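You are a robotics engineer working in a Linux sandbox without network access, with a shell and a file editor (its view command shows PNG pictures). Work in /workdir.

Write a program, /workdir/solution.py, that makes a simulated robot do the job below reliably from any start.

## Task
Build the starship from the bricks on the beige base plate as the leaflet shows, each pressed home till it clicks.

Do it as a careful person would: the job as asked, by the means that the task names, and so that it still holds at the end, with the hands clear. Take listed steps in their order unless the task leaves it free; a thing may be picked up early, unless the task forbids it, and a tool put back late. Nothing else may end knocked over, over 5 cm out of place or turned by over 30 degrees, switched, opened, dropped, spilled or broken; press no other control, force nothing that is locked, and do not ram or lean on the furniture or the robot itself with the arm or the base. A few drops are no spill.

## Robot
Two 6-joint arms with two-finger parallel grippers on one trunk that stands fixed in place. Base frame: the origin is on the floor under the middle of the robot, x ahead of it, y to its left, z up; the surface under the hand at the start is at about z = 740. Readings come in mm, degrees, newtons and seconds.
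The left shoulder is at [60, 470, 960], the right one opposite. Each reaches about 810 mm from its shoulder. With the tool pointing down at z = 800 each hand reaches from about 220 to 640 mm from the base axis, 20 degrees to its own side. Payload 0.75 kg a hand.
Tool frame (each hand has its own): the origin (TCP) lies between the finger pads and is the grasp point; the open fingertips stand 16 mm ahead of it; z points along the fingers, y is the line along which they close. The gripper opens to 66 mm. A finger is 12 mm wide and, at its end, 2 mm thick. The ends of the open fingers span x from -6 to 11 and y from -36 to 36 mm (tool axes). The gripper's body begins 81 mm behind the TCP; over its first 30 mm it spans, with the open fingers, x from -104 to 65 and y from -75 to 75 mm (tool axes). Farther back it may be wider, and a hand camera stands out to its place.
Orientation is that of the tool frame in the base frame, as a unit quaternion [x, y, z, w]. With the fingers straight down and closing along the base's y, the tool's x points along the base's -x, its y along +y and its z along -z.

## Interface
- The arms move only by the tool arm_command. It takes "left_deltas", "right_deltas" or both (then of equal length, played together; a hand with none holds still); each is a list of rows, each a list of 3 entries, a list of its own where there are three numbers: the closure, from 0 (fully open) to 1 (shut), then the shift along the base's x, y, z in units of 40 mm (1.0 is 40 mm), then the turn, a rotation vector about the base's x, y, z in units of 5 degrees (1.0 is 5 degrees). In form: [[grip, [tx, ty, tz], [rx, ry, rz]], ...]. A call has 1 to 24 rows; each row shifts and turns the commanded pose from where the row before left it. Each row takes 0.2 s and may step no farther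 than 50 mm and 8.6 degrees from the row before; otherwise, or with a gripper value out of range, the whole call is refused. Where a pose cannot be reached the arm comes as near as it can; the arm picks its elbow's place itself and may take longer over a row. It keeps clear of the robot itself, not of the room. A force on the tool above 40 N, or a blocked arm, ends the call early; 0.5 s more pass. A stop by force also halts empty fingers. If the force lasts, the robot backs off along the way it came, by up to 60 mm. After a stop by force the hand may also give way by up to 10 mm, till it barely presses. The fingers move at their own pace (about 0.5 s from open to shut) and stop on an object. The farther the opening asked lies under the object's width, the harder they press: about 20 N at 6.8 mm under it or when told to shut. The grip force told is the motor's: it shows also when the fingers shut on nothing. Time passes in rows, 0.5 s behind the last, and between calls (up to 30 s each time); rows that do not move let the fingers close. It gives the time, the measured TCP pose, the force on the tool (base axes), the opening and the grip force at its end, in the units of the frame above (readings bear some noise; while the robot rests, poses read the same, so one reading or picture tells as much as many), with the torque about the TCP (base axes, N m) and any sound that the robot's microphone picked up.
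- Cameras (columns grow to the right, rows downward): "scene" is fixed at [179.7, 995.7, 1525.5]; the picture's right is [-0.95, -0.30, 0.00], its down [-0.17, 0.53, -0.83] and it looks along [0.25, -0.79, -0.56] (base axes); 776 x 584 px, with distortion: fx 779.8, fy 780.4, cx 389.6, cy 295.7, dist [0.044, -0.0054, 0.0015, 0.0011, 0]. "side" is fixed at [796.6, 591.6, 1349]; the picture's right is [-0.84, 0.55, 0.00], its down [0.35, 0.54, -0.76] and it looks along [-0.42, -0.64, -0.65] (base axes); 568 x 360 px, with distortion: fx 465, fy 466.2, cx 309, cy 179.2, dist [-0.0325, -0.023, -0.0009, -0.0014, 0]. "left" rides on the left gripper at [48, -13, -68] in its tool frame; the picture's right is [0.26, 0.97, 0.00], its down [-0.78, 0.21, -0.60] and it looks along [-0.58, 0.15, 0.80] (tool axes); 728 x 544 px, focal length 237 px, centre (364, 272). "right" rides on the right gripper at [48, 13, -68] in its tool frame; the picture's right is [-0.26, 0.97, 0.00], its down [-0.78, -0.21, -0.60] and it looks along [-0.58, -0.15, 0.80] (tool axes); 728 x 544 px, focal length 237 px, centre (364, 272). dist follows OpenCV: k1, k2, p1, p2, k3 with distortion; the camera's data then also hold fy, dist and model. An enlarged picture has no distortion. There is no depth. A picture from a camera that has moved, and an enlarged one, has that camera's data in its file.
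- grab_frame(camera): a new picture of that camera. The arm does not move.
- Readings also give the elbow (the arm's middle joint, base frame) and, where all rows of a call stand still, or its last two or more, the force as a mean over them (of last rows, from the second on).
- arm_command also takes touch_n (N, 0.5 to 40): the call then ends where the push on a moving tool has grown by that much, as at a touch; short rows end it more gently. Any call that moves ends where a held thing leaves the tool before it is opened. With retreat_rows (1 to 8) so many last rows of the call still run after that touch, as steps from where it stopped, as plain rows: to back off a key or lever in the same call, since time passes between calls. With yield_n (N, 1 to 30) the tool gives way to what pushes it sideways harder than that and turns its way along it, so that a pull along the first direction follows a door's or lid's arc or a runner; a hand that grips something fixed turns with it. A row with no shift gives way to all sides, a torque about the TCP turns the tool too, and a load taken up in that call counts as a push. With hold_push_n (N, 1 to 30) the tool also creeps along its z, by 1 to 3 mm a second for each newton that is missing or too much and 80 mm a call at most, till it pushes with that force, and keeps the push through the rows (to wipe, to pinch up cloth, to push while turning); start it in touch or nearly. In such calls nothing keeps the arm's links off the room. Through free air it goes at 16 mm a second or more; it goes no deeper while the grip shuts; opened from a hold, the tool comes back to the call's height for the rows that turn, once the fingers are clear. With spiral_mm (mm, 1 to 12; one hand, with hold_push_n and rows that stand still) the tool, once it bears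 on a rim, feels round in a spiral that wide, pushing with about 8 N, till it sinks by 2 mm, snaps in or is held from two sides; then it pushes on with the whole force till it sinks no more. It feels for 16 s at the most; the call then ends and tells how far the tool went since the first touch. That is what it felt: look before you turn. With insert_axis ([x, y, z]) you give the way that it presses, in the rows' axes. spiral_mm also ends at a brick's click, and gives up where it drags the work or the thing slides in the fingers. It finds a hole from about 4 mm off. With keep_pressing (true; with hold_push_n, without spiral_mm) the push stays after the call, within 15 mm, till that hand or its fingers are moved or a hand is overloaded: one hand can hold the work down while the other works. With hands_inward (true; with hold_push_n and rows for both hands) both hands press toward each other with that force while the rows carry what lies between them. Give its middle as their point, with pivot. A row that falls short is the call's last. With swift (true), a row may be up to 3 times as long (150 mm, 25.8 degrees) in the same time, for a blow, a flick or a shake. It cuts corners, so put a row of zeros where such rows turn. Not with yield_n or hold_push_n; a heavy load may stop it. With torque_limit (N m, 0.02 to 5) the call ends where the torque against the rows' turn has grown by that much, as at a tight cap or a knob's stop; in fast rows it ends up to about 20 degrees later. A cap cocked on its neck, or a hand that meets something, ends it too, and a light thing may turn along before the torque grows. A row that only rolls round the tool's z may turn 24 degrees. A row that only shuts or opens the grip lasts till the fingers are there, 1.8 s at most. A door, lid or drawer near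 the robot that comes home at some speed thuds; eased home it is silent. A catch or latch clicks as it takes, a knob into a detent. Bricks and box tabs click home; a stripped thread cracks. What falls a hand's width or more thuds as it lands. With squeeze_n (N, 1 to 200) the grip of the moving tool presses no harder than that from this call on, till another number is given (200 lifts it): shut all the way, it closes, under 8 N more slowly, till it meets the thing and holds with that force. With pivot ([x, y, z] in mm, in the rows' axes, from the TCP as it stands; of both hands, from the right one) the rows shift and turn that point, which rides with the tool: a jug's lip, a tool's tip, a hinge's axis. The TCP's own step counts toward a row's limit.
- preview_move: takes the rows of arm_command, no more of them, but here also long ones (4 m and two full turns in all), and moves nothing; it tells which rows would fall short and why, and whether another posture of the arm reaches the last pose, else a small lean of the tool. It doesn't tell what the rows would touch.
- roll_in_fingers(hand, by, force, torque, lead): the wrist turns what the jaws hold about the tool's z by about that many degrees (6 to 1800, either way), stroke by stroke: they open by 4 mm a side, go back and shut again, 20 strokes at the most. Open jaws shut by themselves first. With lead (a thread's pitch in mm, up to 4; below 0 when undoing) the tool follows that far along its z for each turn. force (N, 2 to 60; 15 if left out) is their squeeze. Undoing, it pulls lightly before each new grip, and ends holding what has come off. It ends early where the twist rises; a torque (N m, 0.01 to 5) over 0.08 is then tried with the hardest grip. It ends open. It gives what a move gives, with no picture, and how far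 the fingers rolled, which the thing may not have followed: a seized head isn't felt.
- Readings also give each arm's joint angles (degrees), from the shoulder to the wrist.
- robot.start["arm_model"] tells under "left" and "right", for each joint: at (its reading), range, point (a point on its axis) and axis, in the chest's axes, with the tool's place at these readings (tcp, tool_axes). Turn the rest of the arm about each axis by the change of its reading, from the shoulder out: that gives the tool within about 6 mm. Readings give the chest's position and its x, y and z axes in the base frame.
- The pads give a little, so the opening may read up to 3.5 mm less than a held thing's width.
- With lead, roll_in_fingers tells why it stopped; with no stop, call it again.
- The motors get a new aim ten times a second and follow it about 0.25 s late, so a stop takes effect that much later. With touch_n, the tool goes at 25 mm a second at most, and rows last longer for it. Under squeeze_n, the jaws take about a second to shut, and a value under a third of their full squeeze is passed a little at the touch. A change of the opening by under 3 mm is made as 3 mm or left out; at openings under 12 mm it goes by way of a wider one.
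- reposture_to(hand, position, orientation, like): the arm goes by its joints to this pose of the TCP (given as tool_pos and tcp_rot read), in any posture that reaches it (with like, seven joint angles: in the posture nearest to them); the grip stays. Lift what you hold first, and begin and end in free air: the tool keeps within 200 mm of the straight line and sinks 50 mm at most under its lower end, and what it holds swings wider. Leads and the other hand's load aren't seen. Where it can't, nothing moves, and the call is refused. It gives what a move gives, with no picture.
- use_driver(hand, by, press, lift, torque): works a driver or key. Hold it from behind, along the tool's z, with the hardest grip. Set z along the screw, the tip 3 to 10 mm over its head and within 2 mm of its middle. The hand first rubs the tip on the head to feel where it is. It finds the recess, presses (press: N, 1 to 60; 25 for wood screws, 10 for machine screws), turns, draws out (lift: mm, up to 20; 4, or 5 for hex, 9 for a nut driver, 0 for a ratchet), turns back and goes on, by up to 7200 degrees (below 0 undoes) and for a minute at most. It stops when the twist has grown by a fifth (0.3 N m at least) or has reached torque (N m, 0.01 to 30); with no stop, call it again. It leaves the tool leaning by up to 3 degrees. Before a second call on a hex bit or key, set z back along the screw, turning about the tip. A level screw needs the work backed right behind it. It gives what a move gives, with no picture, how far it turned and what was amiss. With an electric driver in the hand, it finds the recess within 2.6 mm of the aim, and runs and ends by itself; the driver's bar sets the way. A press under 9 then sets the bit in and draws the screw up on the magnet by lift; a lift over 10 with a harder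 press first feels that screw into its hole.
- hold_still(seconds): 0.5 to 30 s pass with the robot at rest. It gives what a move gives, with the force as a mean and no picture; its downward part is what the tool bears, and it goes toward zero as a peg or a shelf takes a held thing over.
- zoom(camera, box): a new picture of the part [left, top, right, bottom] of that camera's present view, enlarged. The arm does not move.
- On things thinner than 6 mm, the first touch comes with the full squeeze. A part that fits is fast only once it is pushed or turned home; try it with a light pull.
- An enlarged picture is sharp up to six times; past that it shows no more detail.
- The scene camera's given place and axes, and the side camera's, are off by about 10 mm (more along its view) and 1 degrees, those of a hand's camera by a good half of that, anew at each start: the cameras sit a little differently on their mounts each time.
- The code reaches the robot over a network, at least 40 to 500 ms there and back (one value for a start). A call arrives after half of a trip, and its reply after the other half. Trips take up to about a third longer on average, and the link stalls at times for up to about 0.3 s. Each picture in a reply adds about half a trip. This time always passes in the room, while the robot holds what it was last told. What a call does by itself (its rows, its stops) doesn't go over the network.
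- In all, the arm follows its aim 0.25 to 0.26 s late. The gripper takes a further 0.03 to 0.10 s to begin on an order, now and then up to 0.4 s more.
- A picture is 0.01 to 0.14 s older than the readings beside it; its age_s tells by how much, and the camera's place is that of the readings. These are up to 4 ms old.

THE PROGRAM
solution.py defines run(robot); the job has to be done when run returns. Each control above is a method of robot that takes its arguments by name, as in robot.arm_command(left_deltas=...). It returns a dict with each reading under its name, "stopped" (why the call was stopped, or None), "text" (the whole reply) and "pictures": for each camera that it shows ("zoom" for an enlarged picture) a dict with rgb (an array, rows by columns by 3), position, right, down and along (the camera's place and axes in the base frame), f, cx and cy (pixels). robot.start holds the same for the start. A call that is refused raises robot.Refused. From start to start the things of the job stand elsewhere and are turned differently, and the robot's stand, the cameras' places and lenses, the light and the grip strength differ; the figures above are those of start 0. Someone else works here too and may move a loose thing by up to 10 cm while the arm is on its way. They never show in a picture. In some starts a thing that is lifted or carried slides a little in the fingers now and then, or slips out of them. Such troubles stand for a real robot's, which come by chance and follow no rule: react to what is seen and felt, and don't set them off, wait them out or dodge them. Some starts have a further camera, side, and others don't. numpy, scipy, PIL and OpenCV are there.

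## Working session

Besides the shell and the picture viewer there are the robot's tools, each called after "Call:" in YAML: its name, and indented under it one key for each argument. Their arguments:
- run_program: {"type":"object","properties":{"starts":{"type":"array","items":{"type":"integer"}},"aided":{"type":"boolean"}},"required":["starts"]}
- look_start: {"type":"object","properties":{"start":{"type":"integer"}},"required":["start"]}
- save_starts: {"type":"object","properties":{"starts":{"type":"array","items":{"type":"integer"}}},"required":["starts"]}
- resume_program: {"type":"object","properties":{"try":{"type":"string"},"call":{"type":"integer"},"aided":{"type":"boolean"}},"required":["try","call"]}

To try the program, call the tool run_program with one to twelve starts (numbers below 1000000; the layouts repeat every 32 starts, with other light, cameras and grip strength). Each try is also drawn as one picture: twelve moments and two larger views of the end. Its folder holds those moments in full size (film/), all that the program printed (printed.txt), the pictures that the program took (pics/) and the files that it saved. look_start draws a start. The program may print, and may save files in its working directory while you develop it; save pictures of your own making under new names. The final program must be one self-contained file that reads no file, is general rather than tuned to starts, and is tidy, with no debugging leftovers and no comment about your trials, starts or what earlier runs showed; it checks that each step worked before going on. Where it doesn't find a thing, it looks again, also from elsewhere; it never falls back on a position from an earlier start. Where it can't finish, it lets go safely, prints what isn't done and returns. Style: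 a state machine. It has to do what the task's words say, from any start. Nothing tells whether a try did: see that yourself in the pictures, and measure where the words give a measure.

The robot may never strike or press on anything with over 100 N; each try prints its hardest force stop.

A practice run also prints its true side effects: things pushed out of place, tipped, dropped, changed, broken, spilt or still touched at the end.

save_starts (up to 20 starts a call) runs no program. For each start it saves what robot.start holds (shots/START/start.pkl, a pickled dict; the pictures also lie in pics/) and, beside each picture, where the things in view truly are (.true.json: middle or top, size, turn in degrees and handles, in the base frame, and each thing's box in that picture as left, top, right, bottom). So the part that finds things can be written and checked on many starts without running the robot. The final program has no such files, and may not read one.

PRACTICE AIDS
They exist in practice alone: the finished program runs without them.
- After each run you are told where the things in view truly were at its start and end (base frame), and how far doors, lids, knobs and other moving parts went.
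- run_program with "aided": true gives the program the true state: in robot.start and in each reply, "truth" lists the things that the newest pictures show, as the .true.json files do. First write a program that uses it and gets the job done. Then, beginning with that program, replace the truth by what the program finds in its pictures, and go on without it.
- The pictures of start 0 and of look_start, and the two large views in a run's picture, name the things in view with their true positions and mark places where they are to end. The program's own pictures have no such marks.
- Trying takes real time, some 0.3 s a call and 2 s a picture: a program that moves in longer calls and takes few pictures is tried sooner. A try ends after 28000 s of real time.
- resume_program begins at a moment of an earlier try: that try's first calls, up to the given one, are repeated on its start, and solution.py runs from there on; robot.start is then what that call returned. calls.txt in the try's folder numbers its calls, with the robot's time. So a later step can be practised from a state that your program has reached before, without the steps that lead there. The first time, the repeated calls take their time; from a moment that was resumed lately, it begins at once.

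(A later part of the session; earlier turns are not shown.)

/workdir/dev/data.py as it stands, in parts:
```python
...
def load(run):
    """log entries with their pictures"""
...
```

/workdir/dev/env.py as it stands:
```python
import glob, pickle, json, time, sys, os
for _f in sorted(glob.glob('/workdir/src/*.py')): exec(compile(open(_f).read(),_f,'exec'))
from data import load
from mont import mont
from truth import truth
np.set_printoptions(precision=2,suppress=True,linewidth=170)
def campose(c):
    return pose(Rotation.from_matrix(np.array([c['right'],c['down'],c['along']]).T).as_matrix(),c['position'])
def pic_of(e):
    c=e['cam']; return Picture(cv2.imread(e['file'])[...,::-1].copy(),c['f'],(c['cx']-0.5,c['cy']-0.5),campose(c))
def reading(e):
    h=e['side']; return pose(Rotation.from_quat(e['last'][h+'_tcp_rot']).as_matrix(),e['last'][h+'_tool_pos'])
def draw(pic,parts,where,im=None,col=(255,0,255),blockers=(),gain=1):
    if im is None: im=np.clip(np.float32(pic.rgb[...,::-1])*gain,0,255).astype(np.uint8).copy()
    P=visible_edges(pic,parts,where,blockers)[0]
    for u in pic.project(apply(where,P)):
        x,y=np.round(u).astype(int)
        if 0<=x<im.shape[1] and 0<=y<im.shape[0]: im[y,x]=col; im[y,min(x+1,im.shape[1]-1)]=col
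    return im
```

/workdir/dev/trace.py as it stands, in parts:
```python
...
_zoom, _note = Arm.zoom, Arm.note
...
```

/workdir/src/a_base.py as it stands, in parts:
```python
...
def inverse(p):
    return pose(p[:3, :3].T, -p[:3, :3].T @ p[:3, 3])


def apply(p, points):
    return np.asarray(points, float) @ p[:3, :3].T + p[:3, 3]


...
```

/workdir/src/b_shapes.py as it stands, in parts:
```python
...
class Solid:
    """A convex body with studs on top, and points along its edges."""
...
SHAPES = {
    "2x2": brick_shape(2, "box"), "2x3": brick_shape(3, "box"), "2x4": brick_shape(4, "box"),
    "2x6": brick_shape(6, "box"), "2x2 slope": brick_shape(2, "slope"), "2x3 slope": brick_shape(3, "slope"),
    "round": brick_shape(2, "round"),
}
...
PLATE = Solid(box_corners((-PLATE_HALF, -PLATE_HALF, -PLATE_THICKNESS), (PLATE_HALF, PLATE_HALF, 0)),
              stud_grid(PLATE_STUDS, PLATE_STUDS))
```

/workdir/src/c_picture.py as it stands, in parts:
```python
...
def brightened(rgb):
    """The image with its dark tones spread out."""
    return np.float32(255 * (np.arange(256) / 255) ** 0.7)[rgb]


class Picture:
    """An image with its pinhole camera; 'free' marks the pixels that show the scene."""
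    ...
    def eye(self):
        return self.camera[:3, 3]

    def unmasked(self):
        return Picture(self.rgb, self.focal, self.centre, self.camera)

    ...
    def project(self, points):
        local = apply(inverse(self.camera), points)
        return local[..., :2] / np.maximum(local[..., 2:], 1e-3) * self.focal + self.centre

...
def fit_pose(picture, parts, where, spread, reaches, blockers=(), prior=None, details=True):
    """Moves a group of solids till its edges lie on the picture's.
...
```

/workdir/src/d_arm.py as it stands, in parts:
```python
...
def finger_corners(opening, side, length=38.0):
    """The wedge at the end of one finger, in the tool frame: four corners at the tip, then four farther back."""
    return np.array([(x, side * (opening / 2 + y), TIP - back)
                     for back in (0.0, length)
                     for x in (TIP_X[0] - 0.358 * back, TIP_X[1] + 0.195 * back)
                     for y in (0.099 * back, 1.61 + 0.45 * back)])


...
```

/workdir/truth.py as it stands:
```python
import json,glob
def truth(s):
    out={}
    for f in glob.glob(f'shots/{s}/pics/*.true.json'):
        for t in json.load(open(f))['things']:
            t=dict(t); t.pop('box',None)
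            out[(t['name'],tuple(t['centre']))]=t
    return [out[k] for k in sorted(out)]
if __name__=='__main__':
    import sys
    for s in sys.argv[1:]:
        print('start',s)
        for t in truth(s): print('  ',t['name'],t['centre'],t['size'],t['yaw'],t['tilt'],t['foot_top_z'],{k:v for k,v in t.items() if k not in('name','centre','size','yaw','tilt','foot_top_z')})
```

```bash
cd /workdir; for s in 6 0; do grep -E "====|^.[0-9]+. brick|hover|LAND|rub|push|after|LOST|reply" runs/020_start$s/log.txt | sed 's/  */ /g' | cut -c1-170 | head -48; done
```

```text
[44] ==== tilt 5 amp 4
[47] brick dark grey two-by-four brick share 0.74 0.79 [ 6.54 -2.23 -0.46] tilt 1.8 t 0.1
[58] hover 0.84 0.85 slip 0.1 hand [0. 0.] pl [-0.17 0.06] 0.0 off [-3.03 0.09 11.38] rot [-1. 0.8 -0.3] Fz 1.2
[60] LAND 0.79 0.82 slip 0.1 hand [ 4.61 -0.18] pl [-0.07 -0.24] 0.0 off [1.65 0.15 1.65] rot [-0. 0.4 -0.2] Fz 6.9
[62] rub 0.80 0.68 slip 0.0 hand [-1.18 0.36] pl [-2.51 -0.65] -0.3 off [2.97 1.16 0.91] rot [-1.4 -0. 0.7] Fz 3.4
[64] rub 0.79 0.67 slip 0.1 hand [-3.67 -3.27] pl [-2.76 -0.17] -0.7 off [ 2.07 -1.93 0.97] rot [-1.6 0.1 0.3] Fz 2.9
[66] rub 0.77 0.67 slip 0.0 hand [-1. -0.63] pl [-1.48 1.61] 0.0 off [ 2.54 -4.17 0.82] rot [-1.7 0.3 0.1] Fz 6.1
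[68] rub 0.77 0.74 slip 0.1 hand [-4.17 4.23] pl [ 1.72 -0.28] -1.7 off [-3.35 0.33 1.65] rot [-0.3 0.2 1.5] Fz 4.1
[70] rub 0.81 0.75 slip 0.0 hand [3.53 3.84] pl [0.69 1.99] 0.2 off [-0.52 2.17 1.62] rot [-0.1 0.2 0.5] Fz 3.3
[72] rub 0.79 0.77 slip 0.0 hand [ 0.86 -3.31] pl [-1.69 -2.05] -0.2 off [2.04 0.91 1.67] rot [-0.1 0. -0.2] Fz 4.4
[74] rub 0.80 0.66 slip 0.1 hand [-0.71 -0.2 ] pl [-2.41 -0.22] -0.1 off [3.73 0.94 0.85] rot [-1.4 0.1 0.4] Fz 6.2
[76] rub 0.78 0.81 slip 0.0 hand [-5.1 -3.16] pl [-21.48 17.06] -0.9 off [ 20.11 -19.27 1.69] rot [-0.2 0. 0.5] Fz 3.6
[78] rub 0.78 0.82 slip 0.0 hand [-18.88 19.15] pl [-13.63 15.42] -6.3 off [ 14.27 -16.14 1.63] rot [-0.2 0.1 6.3] Fz 3.4
[80] rub 0.78 0.31 slip 0.1 hand [-14.81 16.7 ] pl [-21.63 30.04] -7.1 off [ 20.67 -29.84 14.35] rot [-3.6 4.6 7.6] Fz 3.7
[80] LOST
[84] after 0.76 0.77 [16.55 2.3 0.92 2.51 -0.6 9.34]
[85] ==== tilt 0 amp 2.5
[88] brick white two-by-three sloped brick share 0.75 0.76 [ 4.22 -1.73 -1.18] tilt 1.4 t 0.1
[105] hover 0.67 0.83 slip 0.1 hand [24.72 22.45] pl [-0.38 0.04] 0.1 off [ 1.54 -0.14 16.31] rot [ 0.7 -0. 0.2] Fz 2.4
[107] LAND 0.67 0.82 slip 0.1 hand [ 0.61 -0.07] pl [ 0.18 -0.11] -0.0 off [ 1.97 -0.1 3.8 ] rot [ 1.1 -0.2 0.5] Fz 5.6
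[109] rub 0.66 0.82 slip 0.3 hand [ 1.36 -0.01] pl [-0.02 0.38] -0.0 off [ 3.35 -0.5 3.47] rot [ 0.9 0.6 -0.6] Fz 5.6
[111] rub 0.65 0.82 slip 2.3 hand [-1.46 -2.02] pl [-0.62 -0.32] 0.0 off [ 2.51 -2.2 1.61] rot [-0.2 0.3 -0.8] Fz 6.1
[113] rub 0.64 0.83 slip 0.1 hand [-2.58 0.18] pl [-2.5 1.04] -0.1 off [ 2.43 -3.06 1.63] rot [-1.2 0.4 -0.5] Fz 9.1
[115] rub 0.64 0.82 slip 0.0 hand [-2.23 0.47] pl [-2.13 0.75] -0.1 off [ 2.32 -3.34 1.57] rot [-1.5 0.1 -0.1] Fz 8.9
[117] rub 0.62 0.82 slip 0.1 hand [-0.89 0.29] pl [-0.1 -0.05] 0.0 off [ 1.52 -3.01 1.61] rot [-1. 0.6 0.1] Fz 8.2
[119] rub 0.65 0.82 slip 0.1 hand [-1.54 3.51] pl [-2.81 3. ] 0.1 off [ 2.8 -2.49 1.57] rot [-1.2 0.3 -0.3] Fz 5.8
[121] rub 0.66 0.66 slip 0.1 hand [-2.35 3.95] pl [-3.86 2.67] -0.2 off [ 4.29 -1.24 0.96] rot [-2.1 -0.4 0.6] Fz 6.5
[123] rub 0.65 0.81 slip 0.1 hand [-3.81 2.34] pl [-4.44 1.89] 0.1 off [ 4.91 -0.81 1.64] rot [-0.6 0.8 0.1] Fz 8.5
[125] rub 0.64 0.81 slip 0.0 hand [-4.69 1.45] pl [-5. 1.43] -0.0 off [ 5.21 -0.81 1.63] rot [-0.5 0.9 0.3] Fz 8.1
[127] rub 0.65 0.81 slip 0.0 hand [-4.13 -0.21] pl [-3.36 0.99] -0.0 off [ 4.44 -2.02 1.58] rot [-1. 0.2 0.2] Fz 7.7
[129] rub 0.64 0.80 slip 0.0 hand [-5.1 3. ] pl [-6.31 1.96] -0.0 off [ 5.65 -0.99 1.56] rot [-0.7 0.5 -0. ] Fz 7.5
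[131] rub 0.66 0.81 slip 0.1 hand [-5.03 0.92] pl [-4.42 1.42] -0.0 off [ 5.03 -1.51 1.59] rot [-0.6 0.6 0.2] Fz 9.0
[135] after 0.10 0.77 [ 3.49 4.09 0.86 -0.57 0.52 0.28]
[136] ==== tilt 0 amp 6
[139] brick white two-by-four brick share 0.91 0.96 [ -1.18 -14.52 -2.23] tilt 0.2 t 0.1
[149] hover 0.83 0.77 slip 0.0 hand [22.89 17.43] pl [-0.43 0.07] 0.0 off [-0.74 0.85 13.56] rot [-0.4 0.4 -0.2] Fz 1.6
[151] LAND 0.80 0.80 slip 0.1 hand [ 1.29 -0.33] pl [ 0.45 -0.28] -0.0 off [0.1 0.81 1.59] rot [0.3 0.1 0.4] Fz 9.0
[154] rub 0.79 0.78 slip 0.0 hand [ 0.71 -2.86] pl [ 0.72 -2.01] -0.5 off [ 0.09 -0.05 0.94] rot [0.3 0.3 0.1] Fz 4.0
[156] push12 0.79 0.78 slip 0.0 hand [ 0.09 -0.14] pl [ 0.08 -0.19] -0.0 off [ 0.1 -0.01 1.01] rot [0.4 0.3 0.1] Fz 12.1
[158] push18 0.80 0.78 slip 0.0 hand [-0.07 -0.07] pl [-0.08 -0.07] 0.0 off [ 0.1 -0.01 1. ] rot [0.4 0.3 0.1] Fz 17.0
[160] push24 0.78 0.78 slip 0.0 hand [ 0.04 -0.02] pl [ 0.06 -0.02] -0.0 off [ 0.09 -0.02 0.9 ] rot [0.5 0.2 0. ] Fz 23.5
[161] reply {'heard': 'click'}
[162] push30 0.79 0.79 slip 0.2 hand [-0.06 -0.04] pl [-0.06 -0.02] 0.0 off [ 0.09 -0.04 -0.1 ] rot [0.3 0.3 0.1] Fz 29.4
[166] after 0.84 0.78 [-0.05 0.01 0.25 -1.46 -0.03 -0.23]
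[167] ==== tilt 0 amp 4
[170] brick white two-by-three brick share 0.89 0.97 [ 3.87 -3.18 -1.76] tilt 0.3 t 0.1
[180] hover 0.83 0.82 slip 0.0 hand [-75.07 17.97] pl [-0.55 0.11] -0.0 off [ 1.35 -1.22 14.13] rot [ 0.4 -0.1 -0.1] Fz 2.6
[182] LAND 0.82 0.82 slip 0.1 hand [-0.48 0.27] pl [ 0.1 -0.16] -0.0 off [ 0.77 -0.79 1.41] rot [ 0.1 0.7 -0. ] Fz 5.6
[44] ==== tilt 0 amp 4
[47] brick white two-by-four brick share 0.92 0.95 [ 3.22 -5.06 -0.88] tilt 0.4 t 0.1
[57] hover 0.83 0.86 slip 0.0 hand [0. 0.] pl [ 0.04 -0.02] 0.1 off [-2.1 -0.16 10.58] rot [ 0.1 -0. -0. ] Fz 2.1
[59] LAND 0.82 0.64 slip 0.0 hand [1.56 0.09] pl [-3.9 -2.54] 0.1 off [3.37 2.47 0.7 ] rot [-0.3 2.2 -0.4] Fz 7.1
[61] rub 0.81 0.87 slip 0.2 hand [ 1.45 -3.38] pl [-0.12 0.12] -0.0 off [ 4.93 -1.01 1.61] rot [-0.1 0.4 0.7] Fz 6.1
[63] rub 0.83 0.82 slip 0.1 hand [-5.01 1.18] pl [-2.45 0.09] 0.0 off [2.36 0.09 1.3 ] rot [ 0. 0.7 -0.4] Fz 7.3
[65] rub 0.86 0.85 slip 0.0 hand [-2.16 0.28] pl [-1.06 0.08] -0.1 off [1.26 0.28 1.59] rot [-0.1 0.6 0.4] Fz 6.6
[67] rub 0.82 0.85 slip 0.1 hand [ 0.24 -0.15] pl [0.27 0.11] -0.0 off [1.22 0.02 1.62] rot [-0.1 0.4 0.2] Fz 7.4
[69] rub 0.84 0.85 slip 0.1 hand [-2.83 -0.54] pl [-1.66 -0.54] -0.8 off [0.06 0.01 1.15] rot [-0.1 0.9 0.1] Fz 5.1
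[71] push12 0.82 0.86 slip 0.0 hand [0.18 0.29] pl [0.21 0.29] 0.0 off [0.03 0.01 1.14] rot [0. 1.1 0.1] Fz 13.9
[73] push18 0.84 0.85 slip 0.0 hand [-0.08 0.05] pl [-0.1 0.06] -0.0 off [0.04 0. 1.04] rot [-0.1 1. 0. ] Fz 21.1
[75] push24 0.84 0.84 slip 0.1 hand [-0.05 0.04] pl [-0.05 0.04] 0.0 off [0.04 0. 0.91] rot [-0.3 0.9 -0. ] Fz 26.1
[76] reply {'heard': 'click'}
[77] push30 0.84 0.84 slip 0.2 hand [-0.44 0.07] pl [-0.46 0.05] -0.0 off [ 0.06 0.03 -0.13] rot [-0.1 0.2 0. ] Fz 29.6
[81] after 0.60 0.84 [-8.82 -0.17 0.94 0.78 -3.39 -0.47]
[82] ==== tilt 0 amp 2.5
[85] brick red two-by-two sloped brick share 0.75 0.73 [ 5.72 -4.2 -0.08] tilt 3.4 t 0.1
[94] hover 0.77 0.80 slip 4.5 hand [ 4.98 32.84] pl [-0.07 -0.27] -0.1 off [ 3.4 -0.02 13.38] rot [-1.8 0.5 -0.3] Fz 1.6
[96] LAND 0.71 0.77 slip 0.0 hand [-3.58 1.19] pl [0.01 0.16] 0.0 off [-0.18 1.02 1.73] rot [-0.2 -0.2 -0. ] Fz 7.4
[98] rub 0.75 0.78 slip 0.9 hand [ 1.56 -0.62] pl [ 1.26 -0.16] 0.1 off [0.11 0.57 1.68] rot [-0.6 -0.2 0.4] Fz 5.9
[100] rub 0.73 0.77 slip 0.4 hand [ 0.25 -0.81] pl [ 0.28 -0.11] -0.1 off [ 0.08 -0.13 0.56] rot [-0.4 -0.6 -0.1] Fz 8.6
[102] push12 0.67 0.77 slip 0.5 hand [0.54 0.31] pl [-0.05 0.09] 0.0 off [0.67 0.09 0.36] rot [-0.4 -4.3 0. ] Fz 11.1
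[103] reply {'heard': 'click'}
[104] push18 0.65 0.77 slip 1.2 hand [0.29 0.01] pl [ 0.04 -0.14] 0.0 off [ 0.93 0.25 -0.3 ] rot [-0.4 -3.4 -0.2] Fz 18.4
[108] after 0.59 0.79 [-0.69 -0.23 0.79 -0.21 -8.9 -0.21]
[109] ==== tilt 0 amp 6
[112] brick black two-by-two brick share 0.91 0.92 [ 6.85 -3.58 -2.02] tilt 0.1 t 0.1
[121] hover 0.74 0.83 slip 0.1 hand [-10.36 31.31] pl [-0.09 -0.12] -0.1 off [-1. -0.07 11.15] rot [0.2 0.6 0.2] Fz 1.6
[123] LAND 0.73 0.82 slip 0.2 hand [1.12 0.4 ] pl [0.22 0.1 ] -0.0 off [-0.1 0.24 0.76] rot [-0.1 -0.4 0. ] Fz 3.5
[126] rub 0.72 0.82 slip 0.1 hand [-0.33 -0.29] pl [-0.35 -0.27] -0.3 off [-0.07 0.22 -0.32] rot [-0.3 -0.8 0.4] Fz 1.7
[128] push12 0.74 0.82 slip 0.1 hand [-0.6 -0.28] pl [-0.57 -0.29] 0.0 off [-0.09 0.23 -0.4 ] rot [-0.2 -0.7 0.3] Fz 12.0
[130] push18 0.72 0.82 slip 0.0 hand [0.24 0.23] pl [0.23 0.23] 0.0 off [-0.08 0.23 -0.4 ] rot [-0.2 -0.8 0.2] Fz 15.1
[131] reply {'heard': 'click'}
[132] push24 0.71 0.82 slip 0.5 hand [-0.43 -0.02] pl [-0.43 -0.02] -0.0 off [-0.07 0.24 -0.54] rot [ 0.3 -0.3 0.2] Fz 20.2
[136] after 0.37 0.76 [ 6.24 0.23 -0.96 0.06 0.7 0.15]
[137] ==== tilt 0 amp 4
[140] brick black round brick share 0.75 0.76 [ 5.75 -5.44 -1.47] tilt 0.6 t 0.1
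[149] hover 0.66 0.73 slip 0.1 hand [-32.66 -78.42] pl [-0.18 0.05] -0.1 off [ 0.82 -1.57 16.29] rot [ 0. -0.8 0.6] Fz 1.5
[151] LAND 0.63 0.69 slip 0.2 hand [-1.39 0.35] pl [ 0.03 -0.19] 0.0 off [-0.6 -1.02 0.79] rot [-0.7 0.8 0.1] Fz 2.2
[153] rub 0.71 0.72 slip 0.1 hand [2.85 0.57] pl [3.03 0.74] 0.1 off [-0.77 -1.19 0.73] rot [-0.3 0.3 -0.3] Fz 2.3
[155] rub 0.65 0.69 slip 0.1 hand [0.87 0.81] pl [1.71 1.98] 0.1 off [-1.62 -2.35 0.79] rot [-0.3 0.2 0.2] Fz 4.7
[157] rub 0.70 0.71 slip 0.0 hand [2.38 2.25] pl [1.46 1.53] 0.0 off [-0.71 -1.63 0.73] rot [-0.3 0.1 0.2] Fz 4.6
[159] rub 0.70 0.71 slip 0.3 hand [-0.08 1.71] pl [-0.26 -0.26] 0.5 off [-0.53 0.35 0.13] rot [-0.4 0.3 0.6] Fz 2.3
[161] rub 0.72 0.72 slip 0.1 hand [0.41 0.72] pl [0.34 0.74] -0.2 off [-0.46 0.33 0.23] rot [-0.3 0.5 0.8] Fz 4.3
[163] rub 0.69 0.71 slip 0.0 hand [ 0.55 -0.28] pl [ 0.56 -0.29] -1.0 off [-0.48 0.33 0.15] rot [-0.4 0.4 0.8] Fz 2.4
[165] rub 0.67 0.72 slip 0.1 hand [0.51 0.03] pl [ 0.51 -0.02] -0.8 off [-0.48 0.38 0.14] rot [-0.5 0. 0.4] Fz 1.8
[167] rub 0.70 0.72 slip 0.0 hand [ 1.16 -0.26] pl [ 1.16 -0.28] -1.0 off [-0.48 0.39 0.11] rot [-0.4 0.3 0.9] Fz 2.3
[169] rub 0.68 0.71 slip 0.0 hand [-0.65 -0.58] pl [-0.65 -0.57] -0.1 off [-0.48 0.38 0.16] rot [-0.5 0.7 0.4] Fz 2.2
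```

```bash
cd /workdir; cat dev/data.py dev/truth.py dev/mont.py; sed -n 1,42p dev/coll.py; ls -d runs/006*; ls runs/006_start1/pics | wc -l
```

```text
import pickle, glob, cv2, numpy as np
def load(run):
    """log entries with their pictures"""
    import json
    fs=[f for f in sorted(glob.glob(run+'/pics/*.png')) if not f.split('/')[-1].startswith('000')]
    js={f:json.load(open(f[:-3]+'json')) for f in fs}
    out=[]
    for h in('left','right'):
        try: L=pickle.load(open(f'{run}/{h}_log.pkl','rb'))
        except FileNotFoundError: continue
        for e in L:
            c=e['cam']; e['side']=h
            m=[f for f,j in js.items() if np.allclose(j['position'],c['position']) and j['cx']==c['cx'] and j['cy']==c['cy'] and j['age_s']==c['age_s']]
            e['file']=m[0]; del js[m[0]]; out.append(e)
    return out
import json,glob
def truth(s):
    out={}
    for f in glob.glob(f'/workdir/shots/{s}/pics/*.true.json'):
        for t in json.load(open(f))['things']:
            t=dict(t); t.pop('box',None)
            out[(t['name'],tuple(t['centre']))]=t
    return [out[k] for k in sorted(out)]
if __name__=='__main__':
    import sys
    for s in sys.argv[1:]:
        print('start',s)
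        for t in truth(s): print('  ',t['name'],t['centre'],t['size'],t['yaw'],t['tilt'],t['foot_top_z'],{k:v for k,v in t.items() if k not in('name','centre','size','yaw','tilt','foot_top_z')})
import sys, cv2, numpy as np
def mont(ims,out,cols=2,scale=1.0,labels=None):
    ims=[cv2.imread(i) if isinstance(i,str) else i for i in ims]
    h=max(i.shape[0] for i in ims); w=max(i.shape[1] for i in ims)
    h=int(h*scale); w=int(w*scale)
    rows=(len(ims)+cols-1)//cols
    W=np.zeros((rows*h,cols*w,3),np.uint8)
    for k,i in enumerate(ims):
        i=cv2.resize(i,None,fx=scale,fy=scale,interpolation=cv2.INTER_AREA if scale<1 else cv2.INTER_CUBIC)[:h,:w].copy()
        if labels: cv2.putText(i,str(labels[k]),(3,13),0,0.45,(0,0,0),3); cv2.putText(i,str(labels[k]),(3,13),0,0.45,(0,255,255),1)
        W[(k//cols)*h:(k//cols)*h+i.shape[0],(k%cols)*w:(k%cols)*w+i.shape[1]]=i
    cv2.imwrite(out,W)
if __name__=='__main__':
    mont(sys.argv[4:],sys.argv[1],int(sys.argv[2]),float(sys.argv[3]),[f.split('/')[-1] for f in sys.argv[4:]])
def need_tilt(sh,p,hd):
    for t in range(0,50,2):
        w=p-toolR(hd,t)[:,2]*200
        if np.linalg.norm(w-sh)<592: return t
    return None
def run(robot):
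    rng=np.random.default_rng(int(robot.start['left_tool_pos'][0]*10))
    A={h:Arm(robot,h) for h in('left','right')}
    sh={'left':np.array([60,470,960.]),'right':np.array([60,-470,960.])}
    truth=robot.start['truth']
    def radial(h,p): return np.degrees(np.arctan2(p[1]-sh[h][1],p[0]-sh[h][0]))
    def park(h): A[h].go(pose(toolR(0),[300,380*(1 if h=='left' else -1),1000]))
    for h in A: park(h)
    for h,a in A.items():
        sg=1 if h=='left' else -1
        a.go(pose(toolR(-sg*20,-8),[420,sg*170,1020]))
        a.zoom(None,'survey')
        for y in (0,120):
            for x in (0,162,324,486): a.zoom([x,y,x+242,y+181],'surveyz')
        a.go(pose(toolR(-sg*20,0),[420,sg*200,900]))
        for g in (0,0.4,0.75,1):
            a.shift([0,0,0],grip=g,still=3); a.zoom([164,172,564,471],'finger')
        a.grip=0; park(h)
    P=np.array([t for t in a.last['truth'] if 'base' in t['name']][0]['centre'],float)
    h=min(sh,key=lambda h:np.linalg.norm(P-sh[h])); a=A[h]
    n=0
    while n<14:
        p=P+[rng.uniform(-40,40),rng.uniform(-40,40),rng.choice([45,55,80,140])]
        hd=radial(h,p)+rng.uniform(-60,60); t=need_tilt(sh[h],p,hd)
        if t is None or t>30: continue
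        t+=rng.uniform(0,8); n+=1
        a.go(pose(toolR(hd,t),p),grip=0.3); a.zoom([164,10,564,309],'plate')
    a.grip=0; a.shift([0,0,100]); park(h)
    for h,a in A.items():
        L=[t for t in a.last['truth'] if 'base' not in t['name'] and h==min(sh,key=lambda h:np.linalg.norm(t['centre']-sh[h]))]
        L.sort(key=lambda t:radial(h,t['centre']))
        for b in L:
            p=np.array(b['centre'],float); hd=radial(h,p); t=need_tilt(sh[h],p+[0,0,30],hd)
            R=toolR(hd,t); q=p-R[:,2]*75; q[2]=max(q[2],820)
            a.go(pose(R,q)); a.zoom([264,105,464,254],'brick')
            a.log[-1]['brick']=b
        a.shift([0,0,100]); park(h); a.save()
runs/006_start0
runs/006_start1
runs/006_start11
runs/006_start13
runs/006_start15
runs/006_start17
runs/006_start18
runs/006_start2
runs/006_start21
runs/006_start26
runs/006_start31
runs/006_start9
118
```

```bash
cd /workdir/dev; cat >> env.py <<'EOF'
def run_pics(folder):
    metas=pickle.load(open(folder+'/pics.pkl','rb')); files=sorted(glob.glob(folder+'/pics/*_zoom.png'),key=lambda f:int(os.path.basename(f).split('_')[0]))
    for m,f in zip(metas,files): m['file']=f
    return metas
def picture_of(m):
    p=Picture(brightened(cv2.imread(m['file'])[...,::-1]),m['focal'],m['centre'],m['camera'])
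    for side in (-1,1):
        c=p.project(apply(m['tool'],finger_corners(m['opening'],side,45.0))); o=cv2.convexHull(np.int32(c.clip(-9999,9999)))
        cv2.fillConvexPoly(p.free,o,0); cv2.polylines(p.free,[o],True,0,int(p.focal/60)+1)
    return p
def fingers_of(m): return [(Solid(finger_corners(m['opening'],s,45.0),spacing=99),m['tool'],0.5) for s in (-1,1)]
def shape_named(n):
    return next(s for s in SHAPES.values() if s.form+str(s.length)==n)
EOF
cat > v1.py <<'EOF'
from env import *
ims=[]
for folder,ns in (('/workdir/runs/020_start6',(62,125,135)),('/workdir/runs/020_start0',(81,102,165))):
    for m in run_pics(folder):
        if m['n'] in ns:
            p=picture_of(m); im=draw(p.unmasked(),[(shape_named(m['shape']),np.eye(4))],m['fit'],blockers=fingers_of(m)); im=draw(p,[(PLATE,np.eye(4))],m['plate'],im,(255,0,0),[(shape_named(m['shape']),m['fit'],1)]); ims.append(im)
cv2.imwrite('/tmp/v.png',cv2.resize(np.vstack([np.hstack(ims[:3]),np.hstack(ims[3:])]),None,fx=0.85,fy=0.85,interpolation=cv2.INTER_AREA))
EOF
python3 v1.py
```

```text
(no output)
```

View /tmp/v.png

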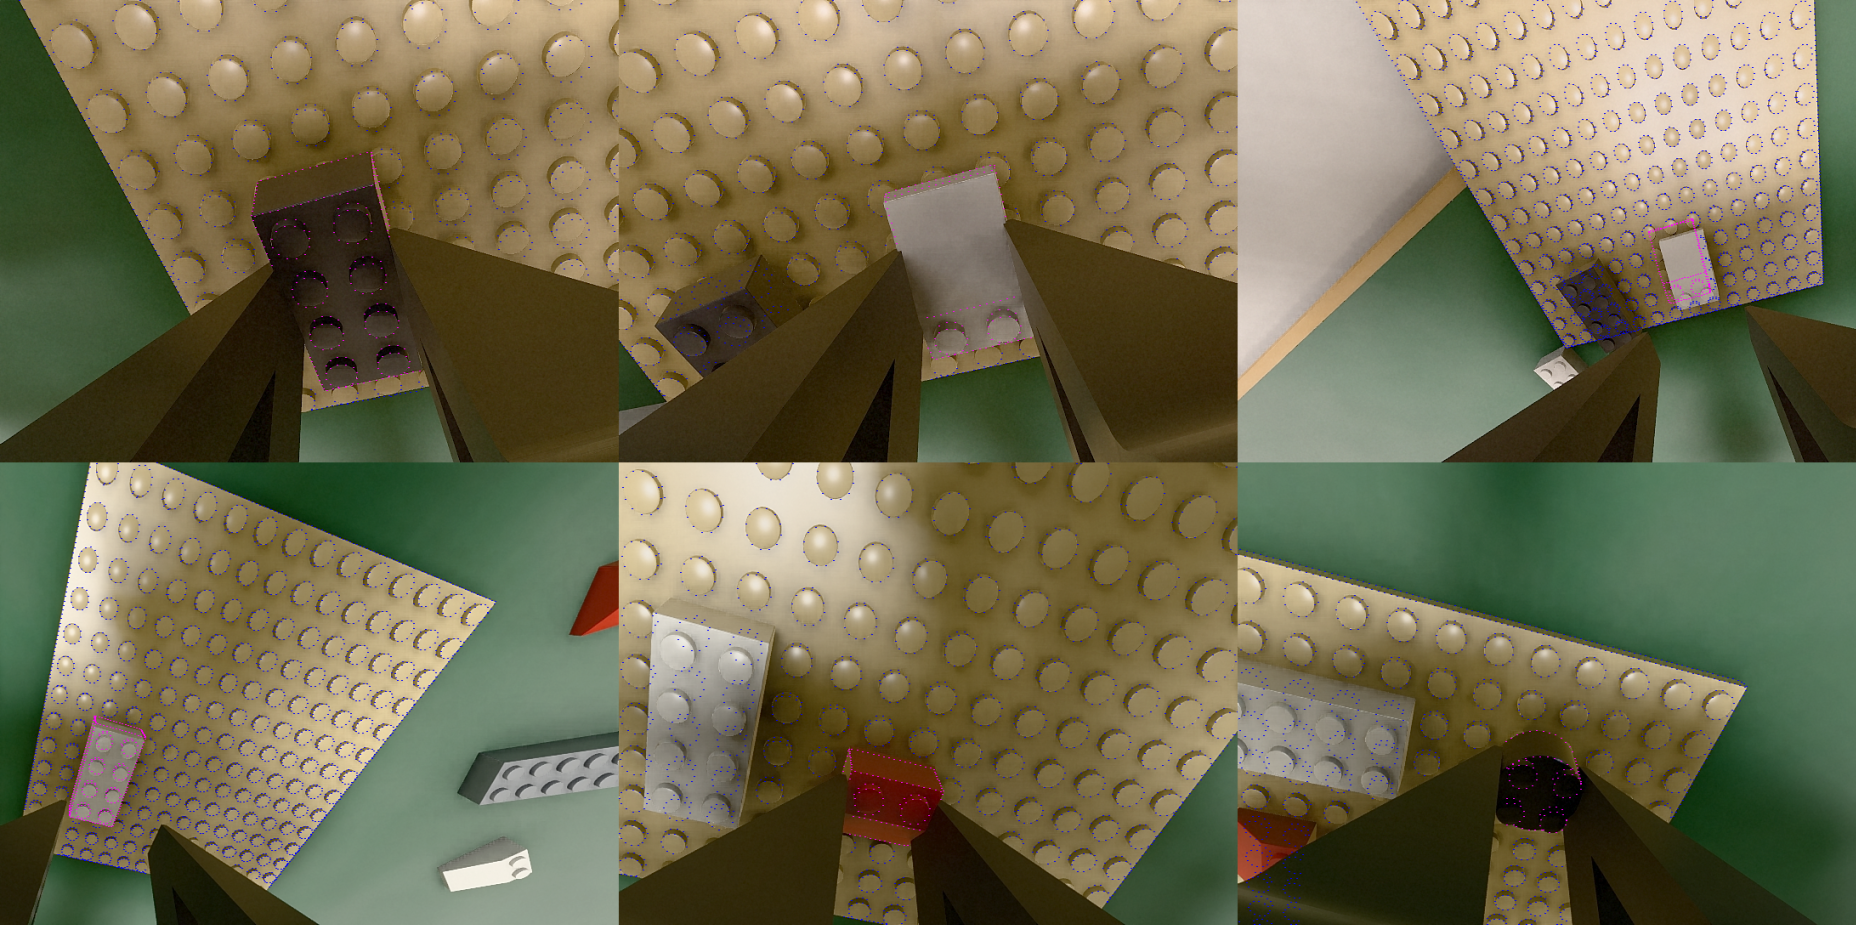

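```bash
cd /workdir/dev; cat > v2.py <<'EOF'
from env import *
for folder in sorted(glob.glob('/workdir/runs/015_*')+glob.glob('/workdir/runs/020_*')):
    last=None; rows=[]
    for m in run_pics(folder):
        if m.get('what') not in('LAND','push30','push24','push22','push26'): continue
        p0=picture_of(m); sh=shape_named(m['shape']); raw=cv2.imread(m['file'])[...,::-1]
        u=p0.project(apply(m['fit'],[-4 if sh.form=='slope' else 0,0,4.8])).astype(int); col=raw[u[1]-3:u[1]+4,u[0]-3:u[0]+4].mean((0,1)).round()
        key=(m['shape'],m['what'][0],tuple(m['cell'][:2,3]))
        if key==last: continue
        last=key; out=[]
        for g in (0.7,1.0,1.4):
            p=Picture(np.float32(255*(raw/255)**g),p0.focal,p0.centre,p0.camera,p0.free)
            h=fit_pose(p.unmasked(),[(sh,np.eye(4))],m['fit'],[3]*3+[4]*3,[.8,.5,.4,.3,.3],fingers_of(m))
            f=fit_pose(p,[(PLATE,np.eye(4))],m['plate'],[5]*3+[3]*3,[.8,.5,.4],[(sh,h.pose,1.0)])
            off=apply(inverse(f.pose)@h.pose,[0,0,-4.8])-apply(m['cell'],[0,0,-4.8])
            out.append('%.2f %.2f [%5.2f %5.2f %5.2f]'%(h.share,f.share,*off))
        print(folder[-7:],m['n'],m['shape'],m['what'],col,' | '.join(out))
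EOF
python3 v2.py
```

```text
_start0 63 box4 LAND [49. 45. 33.] 0.83 0.86 [-0.49  0.90  1.66] | 0.84 0.85 [-0.48  0.90  1.65] | 0.85 0.85 [-0.49  0.90  1.66]
_start0 139 slope2 LAND [58.  8.  2.] 0.72 0.75 [ 1.91 -1.54  2.28] | 0.65 0.74 [ 1.94 -1.51  2.15] | 0.57 0.73 [ 1.97 -1.50  2.07]
_start0 221 box2 LAND [10.  7.  1.] 0.77 0.77 [ 1.62  0.23  1.20] | 0.66 0.77 [ 1.64  0.24  1.17] | 0.54 0.77 [ 1.65  0.24  1.16]
_start0 256 box2 push22 [13.  9.  2.] 0.73 0.77 [ 0.16 -0.02 -0.38] | 0.63 0.77 [ 0.20  0.02 -0.46] | 0.51 0.77 [ 0.24  0.04 -0.51]
_start0 278 round2 LAND [4. 3. 0.] 0.67 0.67 [-0.38  0.56  0.24] | 0.54 0.66 [-0.38  0.55  0.28] | 0.44 0.65 [-0.39  0.55  0.33]
_start0 354 box4 LAND [63. 15.  4.] 0.80 0.74 [-1.80  0.50  1.40] | 0.77 0.74 [-1.80  0.51  1.35] | 0.77 0.74 [-1.83  0.50  1.38]
_start0 398 box4 push22 [61. 14.  4.] 0.79 0.76 [ 0.14  0.02  0.83] | 0.78 0.76 [ 0.13  0.02  0.84] | 0.78 0.75 [ 0.10  0.02  0.86]
start13 60 box4 LAND [9. 8. 5.] 0.65 0.75 [ 0.75 -2.49  1.25] | 0.54 0.77 [ 0.71 -2.49  1.28] | 0.46 0.79 [ 0.64 -2.49  1.36]
start13 135 slope3 LAND [44. 44. 39.] 0.56 0.69 [ 0.57 -1.45  5.40] | 0.56 0.67 [ 0.64 -1.46  5.34] | 0.56 0.65 [ 0.71 -1.47  5.25]
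start13 211 box4 LAND [37. 36. 29.] 0.72 0.13 [-4.93  0.57  1.64] | 0.73 0.12 [-4.95  0.62  1.65] | 0.73 0.12 [-5.08  0.67  1.76]
start13 287 slope2 LAND [58.  5.  2.] 0.59 0.71 [ 4.97 -5.22  1.85] | 0.58 0.74 [ 4.81 -5.18  1.98] | 0.60 0.77 [ 4.51 -4.99  2.27]
start13 366 box3 LAND [40. 38. 33.] 0.74 0.28 [-0.07 -0.61 -2.62] | 0.75 0.28 [-0.03 -0.63 -2.67] | 0.76 0.28 [ 0.02 -0.65 -2.59]
_start6 61 box4 LAND [30. 23. 13.] 0.78 0.81 [ 1.56  0.14  2.00] | 0.73 0.82 [ 1.56  0.15  1.99] | 0.66 0.83 [ 1.57  0.20  1.98]
_start6 114 box4 push22 [30. 23. 13.] 0.75 0.79 [ 0.15  0.03  0.73] | 0.69 0.80 [ 0.16  0.04  0.70] | 0.62 0.81 [ 0.15  0.04  0.70]
_start6 143 slope3 LAND [101.  90.  78.] 0.63 0.68 [-0.44  0.33  1.61] | 0.65 0.66 [-0.45  0.33  1.62] | 0.69 0.64 [-0.46  0.33  1.64]
_start6 178 slope3 push22 [107.  95.  83.] 0.66 0.69 [ 0.11 -0.06  0.24] | 0.67 0.67 [ 0.11 -0.07  0.24] | 0.68 0.65 [ 0.10 -0.08  0.25]
_start6 204 box4 LAND [121. 108.  96.] 0.83 0.69 [ 0.07  0.02  1.29] | 0.86 0.69 [ 0.07  0.03  1.30] | 0.89 0.70 [ 0.05  0.03  1.32]
_start6 282 box3 LAND [132. 119. 109.] 0.81 0.18 [-0.09 -14.90  0.26] | 0.81 0.17 [-0.11 -14.88  0.35] | 0.83 0.16 [-0.13 -14.90  0.41]
_start0 59 box4 LAND [58. 52. 39.] 0.82 0.68 [ 3.94  1.48  1.11] | 0.84 0.66 [ 3.93  1.48  1.02] | 0.85 0.66 [ 3.93  1.48  1.01]
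_start0 75 box4 push24 [56. 51. 38.] 0.84 0.84 [ 0.04 -0.01  0.92] | 0.86 0.85 [ 0.03 -0.01  0.93] | 0.87 0.84 [ 0.03 -0.02  0.94]
_start0 96 slope2 LAND [55.  6.  1.] 0.71 0.75 [ 0.12  1.08  1.66] | 0.65 0.74 [ 0.15  1.10  1.58] | 0.59 0.73 [ 0.16  1.12  1.51]
_start0 123 box2 LAND [4. 3. 0.] 0.73 0.83 [-0.04  0.29  0.70] | 0.62 0.83 [-0.03  0.31  0.67] | 0.54 0.82 [-0.03  0.31  0.69]
_start0 132 box2 push24 [3. 2. 0.] 0.71 0.83 [-0.03  0.29 -0.60] | 0.61 0.83 [-0.02  0.31 -0.62] | 0.53 0.83 [-0.02  0.30 -0.59]
_start0 151 round2 LAND [4. 3. 0.] 0.63 0.64 [-0.85 -0.82  0.81] | 0.52 0.63 [-0.85 -0.85  0.89] | 0.43 0.63 [-0.85 -0.87  0.95]
_start6 60 box4 LAND [30. 22. 13.] 0.79 0.82 [ 1.08  1.27  1.64] | 0.73 0.83 [ 1.10  1.27  1.60] | 0.66 0.83 [ 1.10  1.27  1.58]
_start6 107 slope3 LAND [84. 72. 59.] 0.67 0.81 [ 0.81  1.84  3.83] | 0.68 0.79 [ 0.89  1.72  3.73] | 0.67 0.78 [ 0.97  1.57  3.64]
_start6 151 box4 LAND [79. 68. 57.] 0.80 0.80 [-0.72  0.39  1.59] | 0.81 0.79 [-0.73  0.39  1.61] | 0.80 0.78 [-0.75  0.39  1.65]
_start6 160 box4 push24 [74. 63. 52.] 0.78 0.79 [ 0.05  0.08  0.90] | 0.79 0.78 [ 0.04  0.08  0.92] | 0.78 0.77 [ 0.03  0.09  0.94]
_start6 182 box3 LAND [82. 72. 60.] 0.82 0.82 [ 1.02  0.47  1.39] | 0.80 0.80 [ 1.02  0.48  1.40] | 0.78 0.78 [ 1.01  0.48  1.40]
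_start6 190 box3 push24 [87. 76. 65.] 0.82 0.81 [ 0.10  0.02  0.74] | 0.82 0.80 [ 0.11  0.04  0.71] | 0.80 0.77 [ 0.11  0.03  0.70]
```

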